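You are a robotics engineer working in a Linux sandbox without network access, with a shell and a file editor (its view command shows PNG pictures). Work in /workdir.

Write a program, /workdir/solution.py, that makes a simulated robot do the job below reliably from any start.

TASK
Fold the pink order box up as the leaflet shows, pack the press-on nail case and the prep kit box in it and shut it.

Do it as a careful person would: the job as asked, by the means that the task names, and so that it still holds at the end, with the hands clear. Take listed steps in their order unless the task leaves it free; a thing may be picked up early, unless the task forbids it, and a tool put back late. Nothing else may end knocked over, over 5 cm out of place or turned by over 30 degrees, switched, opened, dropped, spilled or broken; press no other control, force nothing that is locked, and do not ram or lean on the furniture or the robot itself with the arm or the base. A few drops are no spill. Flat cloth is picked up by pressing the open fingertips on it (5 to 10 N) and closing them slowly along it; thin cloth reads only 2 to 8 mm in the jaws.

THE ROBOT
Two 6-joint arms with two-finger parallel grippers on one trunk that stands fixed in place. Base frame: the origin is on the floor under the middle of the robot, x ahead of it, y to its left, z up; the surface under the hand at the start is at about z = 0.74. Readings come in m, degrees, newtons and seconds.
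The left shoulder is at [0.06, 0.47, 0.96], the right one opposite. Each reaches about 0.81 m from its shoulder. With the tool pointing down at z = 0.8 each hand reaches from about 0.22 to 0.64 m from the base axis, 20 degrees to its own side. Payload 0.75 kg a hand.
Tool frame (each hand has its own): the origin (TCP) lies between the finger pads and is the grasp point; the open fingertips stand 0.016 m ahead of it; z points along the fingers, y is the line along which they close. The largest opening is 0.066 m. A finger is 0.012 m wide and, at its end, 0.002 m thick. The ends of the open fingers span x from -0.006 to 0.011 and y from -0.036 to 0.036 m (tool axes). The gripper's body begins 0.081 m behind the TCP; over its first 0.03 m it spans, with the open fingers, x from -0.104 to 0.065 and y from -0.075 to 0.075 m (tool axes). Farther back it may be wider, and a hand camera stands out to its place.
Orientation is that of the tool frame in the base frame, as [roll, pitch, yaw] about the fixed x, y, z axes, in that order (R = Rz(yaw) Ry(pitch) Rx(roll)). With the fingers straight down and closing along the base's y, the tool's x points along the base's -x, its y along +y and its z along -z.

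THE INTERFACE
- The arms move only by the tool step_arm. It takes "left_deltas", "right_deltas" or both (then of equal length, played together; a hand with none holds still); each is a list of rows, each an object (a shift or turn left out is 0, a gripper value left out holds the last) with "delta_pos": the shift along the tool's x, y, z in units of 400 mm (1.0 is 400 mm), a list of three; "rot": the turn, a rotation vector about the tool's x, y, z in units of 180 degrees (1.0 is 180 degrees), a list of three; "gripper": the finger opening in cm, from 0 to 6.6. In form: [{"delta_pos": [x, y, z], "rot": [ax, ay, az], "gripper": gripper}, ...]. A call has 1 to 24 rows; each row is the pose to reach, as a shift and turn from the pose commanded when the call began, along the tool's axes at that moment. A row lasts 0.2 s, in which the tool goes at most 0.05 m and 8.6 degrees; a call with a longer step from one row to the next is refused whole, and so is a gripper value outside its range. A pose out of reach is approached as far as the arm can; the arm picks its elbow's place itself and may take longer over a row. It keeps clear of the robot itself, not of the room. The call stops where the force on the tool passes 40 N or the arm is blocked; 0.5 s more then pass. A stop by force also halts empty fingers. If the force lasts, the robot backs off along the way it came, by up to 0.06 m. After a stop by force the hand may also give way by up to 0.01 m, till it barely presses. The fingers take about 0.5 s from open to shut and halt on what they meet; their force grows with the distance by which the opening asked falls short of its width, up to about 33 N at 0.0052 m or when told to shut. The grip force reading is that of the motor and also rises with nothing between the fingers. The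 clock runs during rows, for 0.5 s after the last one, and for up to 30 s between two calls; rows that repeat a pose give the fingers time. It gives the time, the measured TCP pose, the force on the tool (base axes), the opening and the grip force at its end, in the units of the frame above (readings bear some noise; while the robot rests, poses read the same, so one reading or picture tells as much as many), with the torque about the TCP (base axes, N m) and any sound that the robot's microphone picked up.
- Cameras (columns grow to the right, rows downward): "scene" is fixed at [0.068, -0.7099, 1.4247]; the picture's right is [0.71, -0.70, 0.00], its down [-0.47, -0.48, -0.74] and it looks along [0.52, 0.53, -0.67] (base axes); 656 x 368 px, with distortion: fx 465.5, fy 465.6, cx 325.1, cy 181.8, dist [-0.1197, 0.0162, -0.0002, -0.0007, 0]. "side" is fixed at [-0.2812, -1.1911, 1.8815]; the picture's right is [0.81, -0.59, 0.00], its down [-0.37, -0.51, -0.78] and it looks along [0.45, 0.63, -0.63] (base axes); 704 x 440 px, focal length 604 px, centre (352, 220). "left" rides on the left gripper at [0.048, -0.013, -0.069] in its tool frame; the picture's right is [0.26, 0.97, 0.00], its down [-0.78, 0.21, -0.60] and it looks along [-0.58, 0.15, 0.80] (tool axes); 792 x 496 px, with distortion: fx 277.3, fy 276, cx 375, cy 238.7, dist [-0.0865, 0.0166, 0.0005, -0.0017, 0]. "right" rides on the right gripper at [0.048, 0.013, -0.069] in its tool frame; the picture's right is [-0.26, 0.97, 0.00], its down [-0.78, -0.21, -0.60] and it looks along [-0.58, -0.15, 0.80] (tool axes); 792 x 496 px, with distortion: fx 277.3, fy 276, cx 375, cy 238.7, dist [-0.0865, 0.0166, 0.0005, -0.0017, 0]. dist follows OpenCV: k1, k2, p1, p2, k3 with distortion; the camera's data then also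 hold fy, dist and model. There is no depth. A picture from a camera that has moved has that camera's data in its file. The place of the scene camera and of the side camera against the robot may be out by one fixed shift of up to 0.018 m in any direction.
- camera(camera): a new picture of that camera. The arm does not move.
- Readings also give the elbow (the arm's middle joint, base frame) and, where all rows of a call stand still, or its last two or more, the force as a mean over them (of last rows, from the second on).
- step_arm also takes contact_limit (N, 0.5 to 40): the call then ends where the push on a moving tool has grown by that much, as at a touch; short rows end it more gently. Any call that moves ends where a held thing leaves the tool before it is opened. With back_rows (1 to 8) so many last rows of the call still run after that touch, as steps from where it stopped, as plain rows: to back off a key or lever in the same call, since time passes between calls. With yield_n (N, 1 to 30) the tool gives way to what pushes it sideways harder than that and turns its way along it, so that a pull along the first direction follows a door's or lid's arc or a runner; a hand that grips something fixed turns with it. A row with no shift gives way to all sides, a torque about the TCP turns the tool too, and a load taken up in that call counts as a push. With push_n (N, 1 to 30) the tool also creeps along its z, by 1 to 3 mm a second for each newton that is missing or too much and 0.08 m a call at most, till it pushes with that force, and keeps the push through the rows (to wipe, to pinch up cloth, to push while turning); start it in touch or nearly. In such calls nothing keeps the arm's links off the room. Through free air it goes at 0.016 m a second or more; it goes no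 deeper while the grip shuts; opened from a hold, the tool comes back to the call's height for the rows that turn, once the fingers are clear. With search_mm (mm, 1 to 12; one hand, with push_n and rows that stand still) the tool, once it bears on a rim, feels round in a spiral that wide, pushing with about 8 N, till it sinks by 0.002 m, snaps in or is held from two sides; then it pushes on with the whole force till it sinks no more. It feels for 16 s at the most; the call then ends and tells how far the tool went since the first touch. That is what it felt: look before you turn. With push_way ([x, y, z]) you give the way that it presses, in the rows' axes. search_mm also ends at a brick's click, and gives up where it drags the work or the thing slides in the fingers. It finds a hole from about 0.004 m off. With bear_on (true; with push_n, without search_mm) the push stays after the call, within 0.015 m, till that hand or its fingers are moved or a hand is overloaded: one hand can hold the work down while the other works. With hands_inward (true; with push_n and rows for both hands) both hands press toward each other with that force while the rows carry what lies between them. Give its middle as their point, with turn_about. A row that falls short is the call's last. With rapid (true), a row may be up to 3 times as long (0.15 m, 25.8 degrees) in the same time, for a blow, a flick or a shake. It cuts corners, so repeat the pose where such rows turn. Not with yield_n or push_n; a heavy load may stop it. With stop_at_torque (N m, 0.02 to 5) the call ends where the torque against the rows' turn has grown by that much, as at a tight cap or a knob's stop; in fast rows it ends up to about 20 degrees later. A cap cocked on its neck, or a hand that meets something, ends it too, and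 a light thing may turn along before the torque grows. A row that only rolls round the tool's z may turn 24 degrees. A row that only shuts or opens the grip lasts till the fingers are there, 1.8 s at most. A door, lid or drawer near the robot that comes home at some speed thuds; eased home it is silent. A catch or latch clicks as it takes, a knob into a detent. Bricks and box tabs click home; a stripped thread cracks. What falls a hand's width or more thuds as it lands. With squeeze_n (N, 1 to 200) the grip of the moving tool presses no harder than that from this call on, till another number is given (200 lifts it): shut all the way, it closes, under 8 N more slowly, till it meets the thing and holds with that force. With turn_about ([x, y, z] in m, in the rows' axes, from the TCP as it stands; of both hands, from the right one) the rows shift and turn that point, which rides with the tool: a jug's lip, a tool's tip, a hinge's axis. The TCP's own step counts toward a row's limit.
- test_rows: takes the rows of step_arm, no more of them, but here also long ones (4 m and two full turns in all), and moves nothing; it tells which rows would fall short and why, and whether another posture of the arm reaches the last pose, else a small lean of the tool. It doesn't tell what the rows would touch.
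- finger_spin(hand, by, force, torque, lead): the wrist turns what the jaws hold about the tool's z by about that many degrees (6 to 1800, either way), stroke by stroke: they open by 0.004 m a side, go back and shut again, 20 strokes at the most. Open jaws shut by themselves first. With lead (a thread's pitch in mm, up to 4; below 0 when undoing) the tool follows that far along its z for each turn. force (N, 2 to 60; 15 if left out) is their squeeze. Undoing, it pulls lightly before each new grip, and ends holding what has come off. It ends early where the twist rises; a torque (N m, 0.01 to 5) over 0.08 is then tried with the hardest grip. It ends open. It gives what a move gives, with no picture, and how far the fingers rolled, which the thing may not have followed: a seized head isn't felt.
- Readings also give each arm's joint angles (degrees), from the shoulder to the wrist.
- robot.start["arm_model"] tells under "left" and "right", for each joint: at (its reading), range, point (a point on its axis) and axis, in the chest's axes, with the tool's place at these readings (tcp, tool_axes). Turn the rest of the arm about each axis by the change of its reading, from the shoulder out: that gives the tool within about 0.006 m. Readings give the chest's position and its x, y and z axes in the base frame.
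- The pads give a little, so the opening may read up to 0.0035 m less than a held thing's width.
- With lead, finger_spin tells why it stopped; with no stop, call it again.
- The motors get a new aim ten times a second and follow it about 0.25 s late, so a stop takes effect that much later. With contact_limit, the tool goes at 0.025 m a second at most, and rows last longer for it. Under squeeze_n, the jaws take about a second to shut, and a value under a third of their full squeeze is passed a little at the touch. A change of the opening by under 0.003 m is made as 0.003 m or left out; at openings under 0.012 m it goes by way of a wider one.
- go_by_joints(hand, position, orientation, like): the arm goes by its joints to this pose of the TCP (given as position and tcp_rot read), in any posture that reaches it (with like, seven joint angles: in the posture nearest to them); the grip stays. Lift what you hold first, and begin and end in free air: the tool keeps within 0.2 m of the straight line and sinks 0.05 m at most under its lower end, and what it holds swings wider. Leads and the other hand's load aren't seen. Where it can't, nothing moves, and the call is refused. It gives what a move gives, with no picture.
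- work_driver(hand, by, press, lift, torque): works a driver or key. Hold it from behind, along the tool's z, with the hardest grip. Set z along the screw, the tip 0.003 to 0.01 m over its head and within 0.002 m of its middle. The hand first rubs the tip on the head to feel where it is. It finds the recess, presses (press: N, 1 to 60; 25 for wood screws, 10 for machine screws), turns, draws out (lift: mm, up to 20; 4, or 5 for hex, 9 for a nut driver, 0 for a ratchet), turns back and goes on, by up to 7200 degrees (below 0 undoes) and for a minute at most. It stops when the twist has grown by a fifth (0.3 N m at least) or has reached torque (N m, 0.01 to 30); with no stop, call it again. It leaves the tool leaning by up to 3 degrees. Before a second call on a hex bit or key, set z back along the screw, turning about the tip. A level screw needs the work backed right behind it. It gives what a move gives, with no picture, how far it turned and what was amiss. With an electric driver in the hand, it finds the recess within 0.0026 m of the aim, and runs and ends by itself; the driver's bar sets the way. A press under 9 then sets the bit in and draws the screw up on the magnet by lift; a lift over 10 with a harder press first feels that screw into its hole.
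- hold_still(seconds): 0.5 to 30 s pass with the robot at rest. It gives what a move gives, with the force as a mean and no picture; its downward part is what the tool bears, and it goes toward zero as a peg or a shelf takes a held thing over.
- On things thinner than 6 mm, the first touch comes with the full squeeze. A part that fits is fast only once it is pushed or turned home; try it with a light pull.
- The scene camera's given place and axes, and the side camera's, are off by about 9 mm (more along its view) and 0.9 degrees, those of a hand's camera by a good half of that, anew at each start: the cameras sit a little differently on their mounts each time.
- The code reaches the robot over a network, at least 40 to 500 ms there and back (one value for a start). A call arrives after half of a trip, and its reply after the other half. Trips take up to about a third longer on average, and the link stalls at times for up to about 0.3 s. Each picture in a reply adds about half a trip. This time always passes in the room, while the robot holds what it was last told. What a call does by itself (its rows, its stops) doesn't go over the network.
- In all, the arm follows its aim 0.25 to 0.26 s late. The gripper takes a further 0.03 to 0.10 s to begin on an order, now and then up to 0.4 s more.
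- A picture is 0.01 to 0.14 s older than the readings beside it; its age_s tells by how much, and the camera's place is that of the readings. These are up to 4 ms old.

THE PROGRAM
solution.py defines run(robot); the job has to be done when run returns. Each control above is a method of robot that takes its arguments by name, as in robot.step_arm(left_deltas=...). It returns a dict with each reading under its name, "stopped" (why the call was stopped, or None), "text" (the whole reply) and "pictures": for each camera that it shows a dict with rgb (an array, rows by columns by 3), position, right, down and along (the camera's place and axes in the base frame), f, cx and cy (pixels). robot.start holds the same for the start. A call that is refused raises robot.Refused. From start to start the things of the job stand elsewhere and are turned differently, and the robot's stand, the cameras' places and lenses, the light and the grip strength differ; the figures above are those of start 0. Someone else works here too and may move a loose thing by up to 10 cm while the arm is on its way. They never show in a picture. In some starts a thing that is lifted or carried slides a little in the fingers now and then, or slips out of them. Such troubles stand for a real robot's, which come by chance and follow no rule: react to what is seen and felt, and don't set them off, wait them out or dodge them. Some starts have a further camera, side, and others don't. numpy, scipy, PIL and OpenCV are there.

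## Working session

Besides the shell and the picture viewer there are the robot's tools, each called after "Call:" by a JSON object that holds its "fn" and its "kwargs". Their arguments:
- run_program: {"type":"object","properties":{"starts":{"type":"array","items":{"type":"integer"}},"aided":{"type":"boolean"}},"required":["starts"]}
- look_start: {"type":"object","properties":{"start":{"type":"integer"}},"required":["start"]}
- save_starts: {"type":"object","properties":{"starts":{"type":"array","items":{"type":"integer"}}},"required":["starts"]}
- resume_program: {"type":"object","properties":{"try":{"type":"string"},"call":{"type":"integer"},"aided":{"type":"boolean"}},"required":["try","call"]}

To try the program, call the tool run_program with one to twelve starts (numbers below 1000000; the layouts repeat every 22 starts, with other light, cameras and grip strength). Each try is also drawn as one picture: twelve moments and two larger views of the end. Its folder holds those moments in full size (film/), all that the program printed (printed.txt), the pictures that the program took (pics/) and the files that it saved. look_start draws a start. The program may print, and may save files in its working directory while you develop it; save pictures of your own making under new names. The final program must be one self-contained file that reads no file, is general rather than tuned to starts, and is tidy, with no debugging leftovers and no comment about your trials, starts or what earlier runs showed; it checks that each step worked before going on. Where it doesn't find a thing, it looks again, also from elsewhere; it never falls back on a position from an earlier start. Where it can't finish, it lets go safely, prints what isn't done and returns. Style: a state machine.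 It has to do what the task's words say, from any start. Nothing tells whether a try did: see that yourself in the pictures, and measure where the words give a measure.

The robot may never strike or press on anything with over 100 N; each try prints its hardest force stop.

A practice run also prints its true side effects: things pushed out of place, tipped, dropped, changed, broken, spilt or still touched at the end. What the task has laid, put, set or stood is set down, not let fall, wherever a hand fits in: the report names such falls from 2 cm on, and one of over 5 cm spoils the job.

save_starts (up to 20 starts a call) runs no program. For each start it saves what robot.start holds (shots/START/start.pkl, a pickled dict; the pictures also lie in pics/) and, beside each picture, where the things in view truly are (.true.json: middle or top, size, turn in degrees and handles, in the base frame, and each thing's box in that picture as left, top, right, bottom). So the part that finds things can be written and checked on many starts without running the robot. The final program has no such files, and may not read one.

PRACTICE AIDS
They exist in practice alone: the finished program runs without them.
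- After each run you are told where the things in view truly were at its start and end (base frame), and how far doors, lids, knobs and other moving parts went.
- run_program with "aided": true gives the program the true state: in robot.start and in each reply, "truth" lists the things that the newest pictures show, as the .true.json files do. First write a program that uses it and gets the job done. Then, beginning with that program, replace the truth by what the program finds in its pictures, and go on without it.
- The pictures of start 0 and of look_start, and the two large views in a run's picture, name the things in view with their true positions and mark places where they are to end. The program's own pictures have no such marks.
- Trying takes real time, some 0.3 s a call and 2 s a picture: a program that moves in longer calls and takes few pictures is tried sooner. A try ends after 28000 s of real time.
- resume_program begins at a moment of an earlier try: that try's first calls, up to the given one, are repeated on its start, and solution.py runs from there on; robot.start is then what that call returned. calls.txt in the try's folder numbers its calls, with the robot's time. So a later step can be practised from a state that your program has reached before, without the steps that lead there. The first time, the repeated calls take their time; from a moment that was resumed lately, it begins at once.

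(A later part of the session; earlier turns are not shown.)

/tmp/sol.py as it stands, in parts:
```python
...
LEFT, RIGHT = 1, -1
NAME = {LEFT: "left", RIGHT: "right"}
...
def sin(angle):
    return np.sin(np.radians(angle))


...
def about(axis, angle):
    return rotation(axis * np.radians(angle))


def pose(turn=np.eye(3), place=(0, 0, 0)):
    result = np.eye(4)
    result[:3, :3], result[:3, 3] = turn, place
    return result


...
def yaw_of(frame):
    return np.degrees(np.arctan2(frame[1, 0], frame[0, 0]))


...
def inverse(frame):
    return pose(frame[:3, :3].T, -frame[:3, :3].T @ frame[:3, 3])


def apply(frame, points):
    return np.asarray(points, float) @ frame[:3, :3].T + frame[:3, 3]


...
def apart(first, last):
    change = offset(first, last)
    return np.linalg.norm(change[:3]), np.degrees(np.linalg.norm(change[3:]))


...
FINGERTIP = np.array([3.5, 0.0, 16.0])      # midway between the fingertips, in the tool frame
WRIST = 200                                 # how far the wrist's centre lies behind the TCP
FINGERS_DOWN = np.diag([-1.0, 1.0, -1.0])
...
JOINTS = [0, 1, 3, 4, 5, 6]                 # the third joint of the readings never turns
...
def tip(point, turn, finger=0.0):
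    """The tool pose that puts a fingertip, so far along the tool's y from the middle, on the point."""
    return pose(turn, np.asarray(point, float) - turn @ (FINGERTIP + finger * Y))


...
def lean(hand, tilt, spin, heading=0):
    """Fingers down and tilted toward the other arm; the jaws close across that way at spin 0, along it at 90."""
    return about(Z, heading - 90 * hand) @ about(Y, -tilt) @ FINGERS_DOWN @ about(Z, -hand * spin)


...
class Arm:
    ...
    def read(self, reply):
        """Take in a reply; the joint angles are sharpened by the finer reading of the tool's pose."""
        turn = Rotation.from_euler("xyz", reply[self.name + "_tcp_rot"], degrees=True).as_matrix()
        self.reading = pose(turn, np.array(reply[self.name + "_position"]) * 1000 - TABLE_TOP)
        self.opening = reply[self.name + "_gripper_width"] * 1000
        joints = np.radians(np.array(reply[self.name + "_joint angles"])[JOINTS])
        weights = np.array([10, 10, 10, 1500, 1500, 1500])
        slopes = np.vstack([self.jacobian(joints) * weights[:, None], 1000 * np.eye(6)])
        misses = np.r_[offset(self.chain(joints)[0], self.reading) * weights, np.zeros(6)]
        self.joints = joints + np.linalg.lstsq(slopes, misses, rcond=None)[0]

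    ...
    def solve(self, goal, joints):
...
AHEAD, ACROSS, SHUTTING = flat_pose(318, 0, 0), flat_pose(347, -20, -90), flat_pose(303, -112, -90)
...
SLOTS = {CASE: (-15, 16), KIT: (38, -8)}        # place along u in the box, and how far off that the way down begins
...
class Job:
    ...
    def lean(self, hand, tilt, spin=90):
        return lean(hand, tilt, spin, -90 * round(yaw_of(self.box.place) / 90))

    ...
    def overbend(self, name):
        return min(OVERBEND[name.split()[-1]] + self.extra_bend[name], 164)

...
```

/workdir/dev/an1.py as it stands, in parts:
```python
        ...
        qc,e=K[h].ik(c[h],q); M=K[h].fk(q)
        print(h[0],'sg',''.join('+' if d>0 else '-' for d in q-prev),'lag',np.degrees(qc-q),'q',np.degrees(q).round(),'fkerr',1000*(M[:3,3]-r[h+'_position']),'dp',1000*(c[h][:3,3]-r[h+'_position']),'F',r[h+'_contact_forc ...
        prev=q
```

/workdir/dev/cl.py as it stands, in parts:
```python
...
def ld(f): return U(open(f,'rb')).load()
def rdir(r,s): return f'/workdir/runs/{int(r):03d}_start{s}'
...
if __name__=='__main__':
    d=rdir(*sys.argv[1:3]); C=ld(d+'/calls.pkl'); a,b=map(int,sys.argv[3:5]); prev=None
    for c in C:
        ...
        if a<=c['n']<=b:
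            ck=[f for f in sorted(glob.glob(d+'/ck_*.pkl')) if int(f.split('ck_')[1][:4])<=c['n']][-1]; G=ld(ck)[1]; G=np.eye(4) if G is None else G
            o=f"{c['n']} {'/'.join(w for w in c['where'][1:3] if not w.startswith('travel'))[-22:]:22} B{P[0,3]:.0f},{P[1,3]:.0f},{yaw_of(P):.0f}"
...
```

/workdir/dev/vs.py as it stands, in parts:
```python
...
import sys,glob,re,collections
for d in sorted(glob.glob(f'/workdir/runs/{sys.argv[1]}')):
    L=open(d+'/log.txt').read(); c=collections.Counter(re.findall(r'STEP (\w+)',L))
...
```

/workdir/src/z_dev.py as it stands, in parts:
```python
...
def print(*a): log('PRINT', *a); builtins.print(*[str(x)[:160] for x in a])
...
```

```bash
cd /workdir/dev; grep -A14 "STEP PACK 2" ../runs/065_start100/log.txt | cut -c1-170; grep -A40 "STEP PACK 3" ../runs/065_start100/log.txt | cut -c1-150 | head -30; python3 cl.py 65 100 296 326
```

```text
[297 893] STEP PACK 2 real 1049
[299 896] FIND nail case (301.8 0.5 0.0) true (300.7 0.2 -0.9)
[299 896] STEP PACK 3 real 1051
[301 900] FIND prep kit box (354.7 341.6 174.0) true (353.2 339.3 -4.9)
[303 902] FIND prep kit box (353.5 340.2 -5.0) true (353.2 339.3 -4.9)
[306 912] PRINT Setback while trying to pack the nail case and the prep kit box: the left arm cannot reach its place
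[306 912] SETBACK at  true (322.0 -3.0 -1.0) fw=90 wt=89 iw=91 bw=12 f=52 ls=90 rs=90 lfe=90 rfe=90 lbe=85 rbe=88 lw=94 rw=94
[323 933] PRINT Setback while backing off: the left arm cannot reach its place
[323 933] STEP PACK 4 real 1088
[323 933] PRINT Setback while trying to pack the nail case and the prep kit box: the left arm cannot reach its place
[323 933] SETBACK at  true (322.0 -3.0 -1.0) fw=90 wt=89 iw=91 bw=12 f=52 ls=90 rs=90 lfe=90 rfe=90 lbe=85 rbe=88 lw=94 rw=94
[324 934] PRINT Setback while backing off: the left arm cannot reach its place
[324 934] STEP PACK 5 real 1090
[324 934] PRINT Setback while trying to pack the nail case and the prep kit box: the left arm cannot reach its place
[324 934] SETBACK at  true (322.0 -3.0 -1.0) fw=90 wt=89 iw=91 bw=12 f=52 ls=90 rs=90 lfe=90 rfe=90 lbe=85 rbe=88 lw=94 rw=94
[299 896] STEP PACK 3 real 1051
[301 900] FIND prep kit box (354.7 341.6 174.0) true (353.2 339.3 -4.9)
[303 902] FIND prep kit box (353.5 340.2 -5.0) true (353.2 339.3 -4.9)
[306 912] PRINT Setback while trying to pack the nail case and the prep kit box: the left arm cannot reach its place
[306 912] SETBACK at  true (322.0 -3.0 -1.0) fw=90 wt=89 iw=91 bw=12 f=52 ls=90 rs=90 lfe=90 rfe=90 lbe=85 rbe=88 lw=94 rw=94
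[323 933] PRINT Setback while backing off: the left arm cannot reach its place
[323 933] STEP PACK 4 real 1088
[323 933] PRINT Setback while trying to pack the nail case and the prep kit box: the left arm cannot reach its place
[323 933] SETBACK at  true (322.0 -3.0 -1.0) fw=90 wt=89 iw=91 bw=12 f=52 ls=90 rs=90 lfe=90 rfe=90 lbe=85 rbe=88 lw=94 rw=94
[324 934] PRINT Setback while backing off: the left arm cannot reach its place
[324 934] STEP PACK 5 real 1090
[324 934] PRINT Setback while trying to pack the nail case and the prep kit box: the left arm cannot reach its place
[324 934] SETBACK at  true (322.0 -3.0 -1.0) fw=90 wt=89 iw=91 bw=12 f=52 ls=90 rs=90 lfe=90 rfe=90 lbe=85 rbe=88 lw=94 rw=94
[324 934] PRINT Setback while backing off: the left arm cannot reach its place
[324 934] STEP PACK 6 real 1090
[324 934] PRINT Setback while trying to pack the nail case and the prep kit box: the left arm cannot reach its place
[324 934] SETBACK at  true (322.0 -3.0 -1.0) fw=90 wt=89 iw=91 bw=12 f=52 ls=90 rs=90 lfe=90 rfe=90 lbe=85 rbe=88 lw=94 rw=94
[324 934] PRINT Setback while backing off: the left arm cannot reach its place
[324 934] STEP PACK 7 real 1090
[324 934] PRINT Setback while trying to pack the nail case and the prep kit box: the left arm cannot reach its place
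[324 934] SETBACK at  true (322.0 -3.0 -1.0) fw=90 wt=89 iw=91 bw=12 f=52 ls=90 rs=90 lfe=90 rfe=90 lbe=85 rbe=88 lw=94 rw=94
[324 934] PRINT Setback while backing off: the left arm cannot reach its place
[324 934] STEP PACK 8 real 1090
[324 934] PRINT Setback while trying to pack the nail case and the prep kit box: the left arm cannot reach its place
[324 934] SETBACK at  true (322.0 -3.0 -1.0) fw=90 wt=89 iw=91 bw=12 f=52 ls=90 rs=90 lfe=90 rfe=90 lbe=85 rbe=88 lw=94 rw=94
[324 934] PRINT Setback while backing off: the left arm cannot reach its place
[324 934] STEP PACK 9 real 1090
[324 934] PRINT Setback while trying to pack the nail case and the prep kit box: the left arm cannot reach its place
[324 934] SETBACK at  true (322.0 -3.0 -1.0) fw=90 wt=89 iw=91 bw=12 f=52 ls=90 rs=90 lfe=90 rfe=90 lbe=85 rbe=88 lw=94 rw=94
[324 934] STOP
296 put_in1625             B322,-3,-1 L(-15,-0,13.2) e(-0,1,-2) w57 R(37,-149,172.5) e(-1,1,3) w66 fw=90 wt=89 iw=91 bw=12 f=52 ls=90 rs=90 lfe=90 rfe=90 lbe=85 rbe=88 lw=94 rw=94
297 put_in1627             B322,-3,-1 L(0,0,96.8) e(-1,1,-6) w57 
298 spot1163               B322,-3,-1 L(-23,26,101.4) e(-0,2,-9) w66 
300 spot1163               B322,-3,-1 L(24,368,111.1) e(-1,-2,-0) w66 
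302 pick1606               B322,-3,-1 L(33,343,45.8) e(1,-3,-0) w60 
304 pick1610               B322,-3,-1 L(31,343,11.8) e(-1,-3,1) w60 
305 pick1613/pinch1089     B322,-3,-1 L(31,343,10.5) e(-2,-3,-0) w41 
306 put_in1623             B322,-3,-1 L(30,-1,84.4) e(-0,0,-2) w41 
307 set_down1640           B322,-3,-1 L(30,-1,76.8) e(0,-0,-3) w41 R(37,-149,172.5) e(0,0,0) w66 
308 set_down1640           B322,-3,-1 L(31,-1,73.4) e(1,-1,-1) w41 
309 set_down1640           B322,-3,-1 L(31,-1,66.8) e(1,-1,-3) w41 
310 set_down1640           B322,-3,-1 L(30,0,59.4) e(-0,1,-5) w41 
311 set_down1640           B322,-3,-1 L(30,-1,55.7) e(0,-0,-4) w41 
312 set_down1640           B322,-3,-1 L(30,-1,51.7) e(0,-0,-3) w41 
313 set_down1640           B322,-3,-1 L(30,1,44.4) e(-1,1,-5) w41 
314 set_down1640           B322,-3,-1 L(29,1,40.8) e(-1,2,-4) w41 
315 set_down1640           B322,-3,-1 L(30,0,36.5) e(-0,1,-3) w41 
316 set_down1640           B322,-3,-1 L(30,0,30.5) e(-1,1,-4) w41 
317 set_down1640           B322,-3,-1 L(30,0,24.6) e(-0,1,-5) w41 
318 set_down1640           B322,-3,-1 L(30,0,21.1) e(-0,1,-3) w41 
319 set_down1640           B322,-3,-1 L(30,-0,18.5) e(0,0,-1) w41 
320 set_down1640           B322,-3,-1 L(31,-1,16.9) e(0,0,3) w41 
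321 set_down1640           B322,-3,-1 L(30,-1,13.8) e(0,-0,4) w42 
322 set_down1640           B322,-3,-1 L(37,-1,12.8) e(7,-0,8) w42 
323                        B322,-3,-1 L(36,-1,12.5) e(6,-1,8) w55 R(36,-149,173.1) e(-1,0,1) w66 
324                        B322,-3,-1 L(36,-1,12.8) e(-0,-0,0) w55 R(36,-149,173.1) e(0,0,0) w66 
```

```bash
cd /workdir/dev; cat > t8.py <<'E'
from cl import *
for r,s in [(65,100),(65,107),(65,109),(65,110),(65,118),(65,120),(65,18),(64,1),(64,2),(64,9),(64,3),(64,14),(64,15),(64,17),(64,20)]:
    d=rdir(r,s); f=sorted(glob.glob(d+'/ck_*PACK.pkl'))[0]; j=ld(f)[0]; a=j.rig.arms[LEFT]
    o=f'{s} sh{a.centres[1]} B{j.box.place[:2,3]} {yaw_of(j.box.place):.0f}'
    for kind in SLOTS:
        u,aside=SLOTS[kind]; rest=tip((u,0,8.5+kind.width/2*sin(16)),about(Y,16)@lean(LEFT,0,0))
        g=j.box.place@rest; q,m=a.solve(g,a.solve(pose(FINGERS_DOWN,apply(g,-WRIST*Z)-WRIST*Z),a.zero)[0]); o+=f' {np.degrees(q)} {m:.1f} w{np.linalg.norm(apply(g,-WRIST*Z)-a.centres[1]):.0f}'
    print(o)
print(np.degrees(a.limits).T)
E
python3 t8.py
```

```text
100 sh[ 59.9 469.9 220.1] B[317.   -4.7] -1 [ 59.6  58.5  52.3   9.2  76.6 -41.5] 0.0 w566 [ 55.4  69.6  30.3   8.3  88.2 -43. ] 0.0 w596
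107 sh[ 60.2 469.9 220. ] B[320.4  -1.9] -0 [ 58.   58.4  52.5  12.2  77.9 -38.7] 0.0 w565 [ 53.7  69.2  30.8  11.2  89.4 -40.4] 0.0 w596
109 sh[ 59.9 469.9 219.9] B[319.5  -5.1] 1 [ 58.3  58.7  51.9  11.1  79.  -33.6] 0.0 w567 [ 54.   69.6  30.3  10.1  90.5 -35.3] 0.0 w596
110 sh[ 60. 470. 220.] B[316.7  -3.5] -1 [ 58.8  58.4  52.1  10.1  80.1 -36.6] 0.0 w565 [ 54.5  69.6  29.8   9.2  91.9 -38.1] 0.0 w595
118 sh[ 60.2 470.1 220. ] B[316.2  -1.6] -0 [ 57.3  57.3  54.   14.9  77.6 -38.7] 0.0 w562 [ 53.   67.3  34.1  13.9  88.3 -40.4] 0.0 w592
120 sh[ 60.1 470.  220. ] B[315.2   0.6] -1 [ 57.3  56.8  55.2  16.6  77.1 -34.9] 0.0 w560 [ 53.   66.6  35.7  15.5  87.5 -36.7] 0.0 w591
18 sh[ 60. 470. 220.] B[317.5  -1.3] -0 [ 57.1  57.2  54.3  13.5  79.7 -37.5] 0.0 w563 [ 52.8  67.4  34.   12.5  90.5 -39.3] 0.0 w593
1 sh[ 60.1 470.  219.9] B[318.3  -1.1] -1 [ 57.3  57.1  54.6  14.7  77.4 -35.2] 0.0 w563 [ 53.1  67.4  34.1  13.7  88.3 -36.9] 0.0 w594
2 sh[ 60. 470. 220.] B[316.8  -3.3] 1 [ 59.2  58.1  53.1  10.1  76.8 -34.3] 0.0 w564 [ 54.8  68.2  32.9   9.1  87.6 -36.1] 0.0 w593
9 sh[ 60.  470.  219.9] B[316.8  -3. ] 1 [ 57.9  58.1  52.9  13.1  75.6 -33. ] 0.0 w563 [ 53.6  68.1  32.9  12.1  86.3 -34.8] 0.0 w593
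3 sh[ 60.1 470.1 220. ] B[316.3  -4. ] 0 [ 58.4  57.5  54.   11.6  77.3 -37.2] 0.0 w564 [ 54.1  67.8  33.4  10.6  88.3 -39. ] 0.0 w594
14 sh[ 60.1 470.  220. ] B[317.6   1.3] -1 [ 58.6  57.2  54.5  11.6  76.7 -34.8] 0.0 w561 [ 54.3  67.4  34.3  10.5  87.4 -36.5] 0.0 w592
15 sh[ 60.1 469.8 220. ] B[316.6  -3.6] -0 [ 58.1  58.1  53.3  12.9  77.7 -38.4] 0.0 w564 [ 53.8  68.5  32.4  11.9  88.9 -40.1] 0.0 w595
17 sh[ 60.2 470.1 220. ] B[316.5  -2.3] 0 [ 57.   57.   54.2  18.2  76.1 -36.8] 0.0 w563 [ 52.7  67.   34.4  17.2  86.7 -38.6] 0.0 w593
20 sh[ 60.1 469.9 219.9] B[317.2  -3.5] 1 [ 58.2  58.2  52.7  13.2  78.4 -34.4] 0.0 w564 [ 53.8  68.6  31.7  12.2  89.6 -36.1] 0.0 w594
[[-175. -104.    2. -175. -105. -175.]
 [ 175.   70.  178.  175.  126.  175.]]
```

```bash
cd /workdir/dev; cat dry2.py; cat > an10.py <<'E'
from cl import *
import collections,re
M=collections.defaultdict(list)
for d in glob.glob('/workdir/runs/06[45]*'):
    for c in ld(d+'/calls.pkl'):
        st=re.sub(r'\d','',c['where'][0]) if c['where'] else ''
        for h in NAME.values(): M[st,h].append(np.array(c['rep'][h+'_joint angles'])[JOINTS])
for k,v in sorted(M.items()):
    v=np.array(v); print(f'{k[0]:12}{k[1]:6}',v.min(0).round(),v.max(0).round())
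E
python3 an10.py
```

```text
"""dry run: perfect tracking, clearances. usage: dry2.py start [state ...]"""
from vis import *
import sol,geo,traceback,builtins
S=int(sys.argv[1]); st=pickle.load(open(f'/workdir/shots/{S}/start.pkl','rb'))
T={t['name']:t for c in st['pictures'] for t in json.load(open(f'/workdir/shots/{S}/pics/000_{c}.true.json'))['things']}
tb=true_box(T.values()); c0=np.array(T['press-on nail case']['centre'])*1000
TP={CASE:flat_pose(*c0[:2],3),KIT:flat_pose(c0[0]+74,c0[1],-5),BOARD:flat_pose(c0[0]+38,c0[1],0)}
GN={'front wall':'front','wall top':'top','inner wall':'inner','back wall':'back','lid':'lid','flap':'flap'}
for s in('left','right'):
    for k,n in(('side','side'),('front ear','fear'),('back ear','bear'),('wing','wing')): GN[f'{s} {k}']=n+s[0].upper()
import os; ONLY=os.environ.get('ONLY','').split()
class R: start=st
job=Job(R); worst={}; clock=Counter(); last={'box':tb}; snaps=[]
M_=lambda M:pose(M[:3,:3],M[:3,3]/1000)
aim0=Arm.aim; buf=[]
def aim(a,g,f): r=aim0(a,g,f); buf.append((a.name,a.planned.copy())); return r
Arm.aim=aim
def send(rig,rows,grips,options,carrying):
    fs=[f for f in traceback.extract_stack() if f.filename=='/tmp/sol.py' and f.name not in('run','step','move')]; tag=job.state.name+':'+'/'.join(f.name+str(f.lineno) for f in fs[:3])
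    clock[job.state.name]+=0.2*len(rows)+0.9*((len(rows)+23)//24); A={a.name:a for a in rig.arms.values()}
    for h,w in grips.items():
        if w is not None: rig.arms[h].opening=w
    free=any(f.name=='travel' for f in fs); box=job.box if (not job.spans or fs[0].name=='look' or any(f.name=='look' for f in fs)) else last['box']
    ang={GN[k]:v for k,v in box.angles.items()}; n=len(rows[0]); hs=None
    for i,(nm,q) in enumerate(buf):
        A[nm].joints=q
        if (i%(2*n)==n-1 or i==len(buf)-1) and (not ONLY or job.state.name in ONLY):
            hs={k:(M_(inverse(job.box.place)@a.hand()),round(a.opening/4)*4/1000) for k,a in A.items()}; B=M_(job.box.place); B[2,3]+=.74
            for k,v in geo.clear(ang,hs,B,lim=0.006,skip=() if free else tuple(GN.values())).items():
                if k[0][1]=='f' and k[1] in('table','base'): continue
                d=worst.setdefault(tag,{}); d[k]=min(d.get(k,99),v)
    snaps.append((tag,ang,hs)); buf.clear()
    for h,c in rows[-1].items(): rig.arms[h].command=c
Rig.send=send; Rig.wait=lambda r,s:clock.update({job.state.name:s}); Rig.view=lambda r,h,slack=0:clock.update({job.state.name:0.6})
sol.locate_box=lambda *a:tb
def rec(v,b,s): last['box']=b; return b
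sol.recognise_box=rec
def find(v,k,near,reach):
    if k is not BOARD and job.state is State.CLEAR_TABLE and job.places.get(BOARD) is not None: return shift(y=job.places[BOARD][1,3]-TP[BOARD][1,3])@TP[k]
    return job.places[k] if job.places.get(k) is not None else TP[k]
sol.find_thing=find
def sight(c,h,b): c.sightings.append((h,)); last['box']=b; return b
Calibration.sight=sight
Job.pinch=lambda j,h,s,w:setattr(j.rig.arms[h],'opening',np.mean(w))
Job.fingertip=lambda j,h,f=0:np.array([0,144.*h,2])
_w=Job.gather_front
def gf(j): _w(j); j.rig.heard+='click'
Job.gather_front=gf
def off(j): traceback.print_exc(limit=-5); raise SystemExit
Job.back_off=off
try: job.run()
finally:
    for t,d in worst.items(): print(t,' '.join(f'{a}:{b}={v:.0f}' for (a,b),v in sorted(d.items(),key=lambda k:k[1])[:5]))
    print({k:round(v) for k,v in clock.items()},round(sum(clock.values())))
    if len(sys.argv)>2: geo.show([geo.draw(a,h) for t,a,h in snaps if any(t.endswith(x) for x in sys.argv[2:])][:4])
back_off    left   [ 14.   5.  23.  -3.  28. -75.] [ 64.  69. 135. 118. 100.  57.]
back_off    right  [ 12.  -6.  88.  14.  26. -36.] [ 56.  42. 137.  74.  56. 111.]
back_wall   left   [31.  9. 65. -4. 40. 51.] [ 57.  50. 119.  67.  74.  65.]
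back_wall   right  [-18.   0.  40. -16.  36. -80.] [ 58.  46. 138.  87. 106.  64.]
clear_table left   [ -5. -26.  61.  -4.  24. -96.] [ 58.  49. 139.   8.  90. -22.]
clear_table right  [-24. -22. 119.  33.  46. -40.] [ 24.   8. 151.  50.  71. -12.]
ears        left   [ 28.   8.  41. -12.  25. -46.] [ 68.  61. 121.  68.  87. 163.]
ears        right  [ 25.   6.  55. -12.  25. -48.] [ 67.  54. 124.  66.  82. 163.]
fetch_blank left   [  9. -22.  87.  -3.  26. -89.] [ 51.  43. 128.  83.  78. 102.]
fetch_blank right  [ 19.   8.  68.   2.  21. -82.] [ 58.  50. 126.  90.  62. 122.]
front_wall  left   [ 24.   9.  88.  58.  26. -62.] [ 50.  41. 128. 101.  51.  68.]
front_wall  right  [22.  4. 77. -3. 34. 55.] [ 65.  42. 126.  66.  70. 163.]
inner_wall  left   [ 27.   9.  61.  -5.  27. -63.] [ 58.  52. 125. 104.  76.  66.]
inner_wall  right  [ 25.   6. 104.  19.  26.  54.] [ 43.  34. 124.  66.  49.  92.]
look        left   [23.  8. 68. 30. 34. -3.] [ 55.  38. 120.  66.  77.  83.]
look        right  [ 10. -11. 119.  55.  44.  46.] [ 30.  10. 136.  66.  58.  66.]
pack        left   [ 12. -16.  28.  -4.  23. -79.] [ 65.  70. 140.  61. 100.  69.]
pack        right  [ 27.   8. 120.  58.  42.  56.] [ 30.   8. 121.  66.  47.  66.]
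press_lid   left   [48. 13. 45. -2. 32. 60.] [ 65.  54. 113.  64.  79.  78.]
press_lid   right  [ 12.  -6. 138.  56.  53.  47.] [ 13.  -5. 139.  61.  56.  52.]
shut        left   [ 43.  12.  24.  -4.  26. -61.] [ 69.  64. 116. 123.  93. 161.]
shut        right  [-21. -14. 113.  22.  26. -78.] [ 44.  32. 140. 104.  70.  63.]
sides       left   [ 28.   8.  85.   7.  26. -42.] [ 57.  42. 123.  94.  50. 106.]
sides       right  [ 27.   8.  85.   4.  21. -43.] [ 58.  42. 126. 101.  50. 115.]
survey      left   [24. -0. 50. 21. 29.  2.] [ 60.  49. 132.  67.  67. 103.]
survey      right  [-28. -22. 115.  33.  46. -40.] [ 24.  12. 153.  59.  80.  48.]
tidy        left   [ 11. -22.  26.  -4.  31. -81.] [ 62.  67. 128.  66.  94.  79.]
tidy        right  [ 10.  -6. 135.  55.  52.  43.] [ 13.  -3. 139.  63.  56.  52.]
wings       left   [ 20.  22.  59.  -5.  37. -24.] [ 69.  59. 101.  65.  74. 160.]
wings       right  [ 18.   5.  61.  12.  37. -24.] [ 43.  58. 124.  66.  64. 119.]
```

```bash
cd /workdir/dev; cat > an11.py <<'E'
from cl import *
import collections,re
M=collections.defaultdict(list); B=collections.defaultdict(list)
for d in glob.glob(f'/workdir/runs/{sys.argv[1]}'):
    for c in ld(d+'/calls.pkl'):
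        for h in NAME.values():
            q=np.array(c['rep'][h+'_joint angles'])[JOINTS]
            if q[1]>58 or q[2]<42: M[h,re.sub(r'\d','','/'.join(c['where'][:2]))].append((q[1],q[2],d[-12:],c['n']))
    for f in glob.glob(d+'/ck_*.pkl'):
        j=ld(f)[0]; P=j.box.place
        n,g=min(dict(AHEAD=AHEAD,ACROSS=ACROSS,SHUT=SHUTTING).items(),key=lambda k:np.dot(apart(k[1],P),(1,2)))
        if j.state.name[:4] not in('SURV','CLEA','FETC'): B[j.state.name,n].append([*(P-g)[:2,3],yaw_of(P)-yaw_of(g)])
for k,v in sorted(M.items()): print(k,len(v),max(v)[0],min(v,key=lambda x:x[1])[1:])
for k,v in sorted(B.items()): print(k,np.min(v,0).round(),np.max(v,0).round())
E
python3 an11.py '06[45]*' | sed 's/np.float64//g'
```

```text
('left', 'back_off') 12 69.1 ((22.8), '065_start107', 362)
('left', 'back_off/set_down') 63 68.7 ((30.5), '065_start100', 307)
('left', 'ears/fold_ear') 22 60.6 ((41.2), 's/064_start9', 168)
('left', 'pack/put_in') 66 69.6 ((27.7), 's/064_start9', 363)
('left', 'shut/look') 12 63.8 ((24.3), '/064_start20', 343)
('left', 'shut/raise_lid') 178 62.1 ((38.3), '/064_start20', 308)
('left', 'shut/tuck_flap') 53 63.5 ((27.7), 's/064_start7', 549)
('left', 'shut/turn_by_front') 54 61.5 ((38.1), 's/064_start9', 378)
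('left', 'tidy/slide_board') 2 66.6 ((35.5), '065_start110', 514)
('left', 'tidy/spot') 1 63.2 ((25.9), '065_start110', 515)
('left', 'wings/bend_over') 8 59.0 ((59.3), '065_start110', 289)
('right', 'back_wall') 3 45.8 ((39.9), '/064_start15', 250)
('right', 'back_wall/wait') 3 45.8 ((39.8), '/064_start15', 251)
('BACK_WALL', 'ACROSS') [ -1. -18.  -4.] [10.  3.  1.]
('EARS', 'ACROSS') [-1. -2. -0.] [6. 5. 1.]
('EARS', 'AHEAD') [ 3. -9. -6.] [10. 10.  0.]
('FRONT_WALL', 'ACROSS') [ -4. -51. -10.] [11.  4.  1.]
('INNER_WALL', 'ACROSS') [  1. -16.  -4.] [11.  4.  1.]
('PACK', 'AHEAD') [-3. -5. -1.] [4. 1. 2.]
('PRESS_LID', 'SHUT') [ 1. -1. -1.] [ 5.  4. -0.]
('SHUT', 'AHEAD') [-3. -5. -1.] [4. 1. 1.]
('SHUT', 'SHUT') [ 0. -6. -1.] [44. 32.  3.]
('SIDES', 'AHEAD') [-1. -9. -6.] [10. 11.  1.]
('TIDY', 'SHUT') [ 0. -6. -1.] [16.  4.  1.]
('WINGS', 'ACROSS') [ -1. -18.  -4.] [8. 2. 1.]
('WINGS', 'AHEAD') [-3. -7. -1.] [4. 1. 2.]
```

```bash
cd /workdir; grep -H MOVED runs/*/log.txt | cut -c1-150 | head -20; ls -d runs/0[4-6]* | wc -l; grep -il "someone\|moved by" runs/*/*.txt | head
```

```text
runs/064_start14/log.txt:[17 44] MOVED press-on nail case [-38.   0.  11.] -> [-37.  -9.  11.]
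runs/064_start14/log.txt:[17 44] MOVED prep kit box [36.  0. 11.] -> [35.  9. 11.]
runs/064_start17/log.txt:[132 440] MOVED press-on nail case [-38.  -7.  11.] -> [-34. -16.  11.]
runs/064_start17/log.txt:[132 440] MOVED prep kit box [35.  6. 11.] -> [33. 15. 11.]
runs/064_start18/log.txt:[17 38] MOVED prep kit box [36.  0. 11.] -> [ 43. -30.  11.]
runs/064_start18/log.txt:[159 486] MOVED prep kit box [ 43. -30.  11.] -> [ 43. -33.  21.]
runs/064_start18/log.txt:[167 503] MOVED prep kit box [ 41. -37.  22.] -> [ 39. -33.  11.]
runs/064_start18/log.txt:[181 541] MOVED prep kit box [ 39. -34.  11.] -> [ 40. -39.  21.]
runs/064_start18/log.txt:[187 553] MOVED prep kit box [ 37. -44.  21.] -> [ 24. -43.  42.]
runs/064_start18/log.txt:[190 565] MOVED prep kit box [ 24. -43.  42.] -> [ 24. -58.  83.]
runs/064_start18/log.txt:[192 572] MOVED prep kit box [ 24. -57.  83.] -> [-46. -52. 169.]
runs/064_start18/log.txt:[196 578] MOVED prep kit box [-46. -51. 169.] -> [-54. -77. 165.]
runs/064_start18/log.txt:[200 591] MOVED prep kit box [-54. -77. 165.] -> [ 47. -19.  82.]
runs/064_start18/log.txt:[201 592] MOVED prep kit box [ 47. -19.  82.] -> [ 54. -25.  13.]
runs/064_start18/log.txt:[202 594] MOVED prep kit box [ 54. -25.  13.] -> [ 53. -28.  22.]
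runs/064_start18/log.txt:[208 606] MOVED prep kit box [ 50. -34.  22.] -> [ 38. -35.  42.]
runs/064_start18/log.txt:[211 618] MOVED prep kit box [ 38. -35.  42.] -> [ 36. -49.  83.]
runs/064_start18/log.txt:[213 625] MOVED prep kit box [ 36. -49.  84.] -> [-57. -41. 170.]
runs/064_start18/log.txt:[217 631] MOVED prep kit box [-57. -41. 170.] -> [-67. -63. 161.]
runs/064_start18/log.txt:[220 641] MOVED press-on nail case [-37.   2.  11.] -> [-45.  36.  11.]
61
```

```bash
cd /workdir/dev; grep -H "ODD.*stopped in" ../runs/06[45]*/log.txt | grep -v "held thing" | cut -c9-260; cat > an12.py <<'E'
from cl import *
import re
R=[]
for d in sorted(glob.glob(f'/workdir/runs/{sys.argv[1]}')):
    C=ld(d+'/calls.pkl')
    for i,c in enumerate(C):
        w=re.sub(r'\d','','/'.join(c['where']))
        if w=='sides/bend_over' and 'bend_over' not in ''.join(C[i-1]['where']):
            h=max(NAME,key=lambda h:apart(c['goal'][h],C[i-1]['goal'][h])[0]); E=inverse(c['est'])
            ck=[f for f in sorted(glob.glob(d+'/ck_*.pkl')) if int(f.split('ck_')[1][:4])<=c['n']][-1]; j=ld(ck)[0]
            F=np.array(c['rep'][NAME[h]+'_contact_force']);G=np.array(c['rep'][NAME[-h]+'_contact_force'])
            R.append((max(np.linalg.norm(F),np.linalg.norm(G)),f"{d[-12:]} {c['n']} {NAME[h][0]} ob{j.overbend(NAME[h]+' side'):.0f} a{c['box'][1][NAME[h]+' side']:.0f} F{F.round()} other{G.round()} before{np.round(C[i-1]['rep'][NAME[-h]+'_contact_force'])} e{(apply(E@c['hand'][h],FINGERTIP)-apply(E@c['goal'][h],FINGERTIP)).round()} oe{(apply(E@c['hand'][-h],FINGERTIP)-apply(E@c['goal'][-h],FINGERTIP)).round()}"))
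R.sort(reverse=True); print(len(R),np.round([r[0] for r in R]))
for r in R[:10]+R[-4:]: print(r[1])
E
python3 an12.py '06[45]*'
```

```text
064_start1/log.txt:[83 260] ODD sides1324/bend_over1290 {'stopped': 'stopped in row 10 (left hand): the force on the tool passed its limit at 40 N (the readings are from after the stop); the commanded pose is now the measured one'}
064_start7/log.txt:[446 1388] ODD shut1628/regain_lid1670 {'stopped': 'stopped in row 13 (right hand): the force on the tool passed its limit at 40 N (the readings are from after the stop); the commanded pose is now the measured one'}
065_start107/log.txt:[93 283] ODD sides1336/bend_over1302 {'stopped': 'stopped in row 10 (left hand): the force on the tool passed its limit at 40 N (the readings are from after the stop); the commanded pose is now the measured one'}
065_start109/log.txt:[212 609] ODD inner_wall1478 {'stopped': 'stopped in row 2 (left hand): the force on the tool passed its limit at 40 N (the readings are from after the stop); the commanded pose is now the measured one'}
065_start118/log.txt:[73 210] ODD sides1336/bend_over1302 {'stopped': 'stopped in row 10 (right hand): the force on the tool passed its limit at 40 N (the readings are from after the stop); the commanded pose is now the measured one'}
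45 [33. 31. 31. 31. 30. 30. 30. 30. 29. 29. 29. 29. 29. 29. 29. 29. 29. 29. 28. 28. 28. 28. 28. 28. 28. 28. 28. 28. 27. 27. 27. 27. 26. 26. 25. 25. 25. 24. 24. 23. 22. 22.  8.  6.  4.]
/064_start14 93 l ob152 a149 F[-11.  25.  18.] other[ 0. -1. 32.] before[ 1.  2. 28.] e[2. 5. 4.] oe[-0. -5. -0.]
065_start107 76 r ob152 a147 F[-12. -22.  18.] other[ 3.  0. 29.] before[ 3. -1. 28.] e[ 1. -3.  4.] oe[1. 4. 1.]
/064_start17 86 l ob152 a148 F[-11.  23.  18.] other[ 0. -2. 29.] before[ 2. -0. 26.] e[1. 3. 4.] oe[ 1. -8. -1.]
/064_start15 94 r ob152 a148 F[-11. -21.  17.] other[ 0.  1. 30.] before[ 1.  1. 29.] e[ 3. -4.  3.] oe[0. 4. 1.]
/064_start14 77 r ob152 a147 F[-12. -21.  19.] other[ 0.  3. 29.] before[ 1.  0. 28.] e[ 3. -4.  4.] oe[-1.  3.  1.]
s/064_start7 65 r ob152 a147 F[-10. -21.  19.] other[-1.  3. 23.] before[-1.  1. 25.] e[ 3. -5.  2.] oe[-2.  3.  1.]
/064_start15 110 l ob152 a148 F[-10.  22.  17.] other[ 0. -2. 30.] before[ 1.  0. 28.] e[1. 4. 4.] oe[ 4. -6. -1.]
s/064_start3 73 l ob152 a147 F[-11.  22.  17.] other[ 1.  0. 27.] before[ 1.  1. 26.] e[3. 4. 5.] oe[ 1. -5. -0.]
065_start118 85 l ob152 a148 F[-11.  20.  18.] other[ 5.  5. 27.] before[ 5.  5. 25.] e[0. 4. 5.] oe[ 0. -2. -0.]
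s/064_start1 67 r ob152 a147 F[-11. -21.  18.] other[ 4. -3. 25.] before[ 4. -4. 24.] e[ 3. -5.  3.] oe[-1.  3.  0.]
065_start100 59 r ob152 a2 F[-2. -5.  5.] other[ 3. -2. 22.] before[ 2.  0. 22.] e[ 1. -0.  1.] oe[0. 2. 1.]
s/064_start1 83 l ob152 a146 F[-2.  4.  7.] other[-1. -3.  8.] before[ 3.  2. 28.] e[0. 5. 6.] oe[ 2. -6. -0.]
065_start107 93 l ob152 a146 F[-1.  3.  5.] other[-1. -1.  6.] before[ 2.  2. 26.] e[3. 6. 5.] oe[ 2. -6. -0.]
065_start118 73 l ob152 a143 F[ 3. -3.  0.] other[ 0. -1.  1.] before[-2. -2. 29.] e[0. 5. 7.] oe[-2. -6.  1.]
```

```bash
cd /workdir/dev; python3 cl.py 65 109 196 232; python3 - <<'E'
from cl import *
for c in ld(rdir(65,109)+'/calls.pkl'):
    if 205<=c['n']<=214: print(c['n'],c['rep']['left_contact_force'],c['rep'].get('heard'))
E
sed -n 1478p /tmp/sol.py; tail -12 ../runs/065_start109/log.txt | cut -c1-220; grep -A3 "STEP PRESS" ../runs/065_start109/log.txt | cut -c1-220;  grep -B3 "STEP PRESS" ../runs/065_start109/log.txt | cut -c1-220
```

```text
196 gather_front1463       B352,-21,-90 L(-46,3,55.9) e(-0,2,-1) w60 R(105,0,4.1) e(-0,-1,-1) w0 fw=90 wt=67 iw=5 ls=88 rs=89 lfe=90 rfe=90 lbe=85 rbe=85
197 gather_front1463       B352,-21,-90 L(-44,5,51.3) e(1,3,2) w53 wt=81 iw=8
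198 gather_front1463       B352,-21,-90 L(-44,6,39.9) e(2,4,6) w47 wt=98 iw=20
199 gather_front1463       B352,-21,-91 L(-47,5,28.8) e(3,4,5) w40 iw=37
200 gather_front1463       B352,-21,-91 L(-50,4,8.2) e(2,3,2) w35 iw=56
201 gather_front1463       B352,-21,-91 L(-53,4,6.7) e(3,3,1) w28 iw=64
202 gather_front1463       B353,-21,-91 L(-56,3,6.8) e(3,3,0) w22 wt=82 iw=85
203 gather_front1463       B353,-22,-91 L(-63,4,6.6) e(1,4,-0) w8 wt=70 iw=110
204 pinch1089              B353,-22,-91 
205 pinch1089              B353,-22,-91 
206                        B353,-22,-91 L(-63,3,6.6) e(1,4,-1) w8 
207                        B352,-22,-91 L(-65,2,6.7) e(-1,1,-1) w24 
208                        B352,-22,-91 L(-65,3,15.5) e(-1,2,-5) w24 
209 pinch1089              B352,-21,-90 L(-62,3,16.5) e(0,1,-4) w8 R(106,-0,4.2) e(-0,-1,-1) w0 
210 pinch1089              B352,-21,-90 
211                        B351,-20,-90 L(-62,4,8.2) e(-0,1,0) w9 wt=81 iw=100
212                        B351,-20,-90 L(-63,3,4.3) e(-1,-0,-3) w24 
213                        B351,-20,-90 L(-63,3,4.3) e(-0,-0,-0) w24 R(106,1,4.2) e(-0,0,0) w0 
214                        B351,-20,-90 L(-63,2,65.0) e(-0,-1,-3) w24 
215                        B351,-21,-90 L(-64,2,65.5) e(-0,-1,-3) w24 R(126,1,62.3) e(1,0,-2) w0 
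216 retire1113             B351,-21,-90 L(-144,-1,169.4) e(5,-3,-1) w66 R(151,3,170.1) e(0,0,0) w66 
217 retire1113             B351,-21,-90 L(-151,2,172.4) e(-2,-0,2) w66 
220 ip_front1493/reach1079 B351,-21,-90 L(-66,-2,102.9) e(-4,-3,81) w36 
221 ip_front1493/reach1079 B351,-21,-90 L(-63,1,24.7) e(-1,1,3) w36 
222 ip_front1494/pinch1089 B351,-21,-90 L(-63,2,24.6) e(-0,1,3) w8 
223                        B349,-18,-90 L(-62,2,66.9) e(-2,-1,-5) w8 
224 reach1079              B348,-18,-90 R(325,4,53.5) e(-3,0,1) w62 
225 reach1079              B348,-18,-90 
226                        B348,-18,-90 R(272,5,51.0) e(-2,1,2) w62 
227                        B351,-21,-90 L(-62,1,24.9) e(1,1,3) w8 R(262,1,55.5) e(-2,1,1) w59 lid=4
228                        B351,-21,-90 
229 pinch1089              B351,-22,-90 R(260,2,54.0) e(-2,1,-0) w2 lid=8 f=8
230                        B350,-22,-90 R(44,3,203.4) e(14,1,2) w2 bw=89 lid=10 f=-1 lbe=90
231                        B350,-22,-90 R(33,3,202.3) e(2,1,1) w2 bw=90 lid=12
232 wait782                B350,-22,-90 
205 [6.6, -9.5, -2.1] None
206 [1.5, -2.6, 3.0] None
207 [-2.6, 2.6, -1.5] None
208 [-0.2, -0.2, -3.9] None
209 [-0.4, -1.3, -0.2] None
210 [-0.9, -1.4, 0.1] None
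211 [-0.6, 0.4, 11.3] click, click
212 [0.7, 0.9, 5.3] None
213 [0.0, 0.9, 4.8] None
214 [-0.9, 1.1, -4.2] None
            self.move(LEFT, [pressing(self.goal(LEFT), 3)], grip=24, rest=5)
[412 1058] STEP PRESS_LID 1 real 1228
[421 1080] LOOK true (303.1 -107.9 -90.1) fw=90 wt=82 iw=98 bw=88 lid=92 f=88 ls=90 rs=90 lfe=90 rfe=90 lbe=90 rbe=90 lw=94 rw=95 | err (4.8 0.6 0.1) wt+8 iw-8 bw+10 lid-10 f-17 lbe-5 rbe-4 sup 198/414 2.4s 
[421 1080] STEP TIDY 1 real 1247
[425 1095] FIND board (323.7 342.1 179.0) true (323.1 341.0 -0.1)
[428 1104] STEP TIDY 2 real 1264
[431 1109] FIND board (325.1 159.2 179.0) true (324.7 158.0 -0.1)
[433 1111] FIND board (325.1 159.2 179.0) true (324.7 158.0 -0.1)
[436 1118] STEP TIDY 3 real 1274
[439 1122] FIND board (324.8 149.2 179.0) true (323.7 148.0 -0.1)
[444 1135] LOOK true (303.1 -107.9 -90.1) fw=90 wt=82 iw=98 bw=88 lid=92 f=88 ls=90 rs=90 lfe=90 rfe=90 lbe=90 rbe=90 lw=94 rw=95 | err (4.9 0.5 0.1) wt+8 iw-8 bw+9 lid-9 f-18 lbe-4 rbe-4 sup 204/433 0.2s 
[444 1135] PRINT The box is folded, packed and shut.
[444 1135] END (303.0 -108.0 -90.0) fw=90 wt=82 iw=98 bw=88 lid=92 f=88 ls=90 rs=90 lfe=90 rfe=90 lbe=90 rbe=90 lw=94 rw=95 real 1288
[412 1058] STEP PRESS_LID 1 real 1228
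[421 1080] LOOK true (303.1 -107.9 -90.1) fw=90 wt=82 iw=98 bw=88 lid=92 f=88 ls=90 rs=90 lfe=90 rfe=90 lbe=90 rbe=90 lw=94 rw=95 | err (4.8 0.6 0.1) wt+8 iw-8 bw+10 lid-10 f-17 lbe-5 rbe-4 sup 198/414 2.4s 
[421 1080] STEP TIDY 1 real 1247
[425 1095] FIND board (323.7 342.1 179.0) true (323.1 341.0 -0.1)
[378 992] STEP SHUT 2 real 1142
[412 1058] LOOK true (303.1 -107.9 -90.1) fw=90 wt=82 iw=98 bw=87 lid=87 f=91 ls=90 rs=90 lfe=90 rfe=90 lbe=90 rbe=90 lw=94 rw=95 | err (0.9 0.6 -0.2) wt+8 iw-8 f-28 lbe-6 rbe-3 sup 262/375 2.3s 
[412 1058] STEP SHUT 3 real 1228
[412 1058] STEP PRESS_LID 1 real 1228
```

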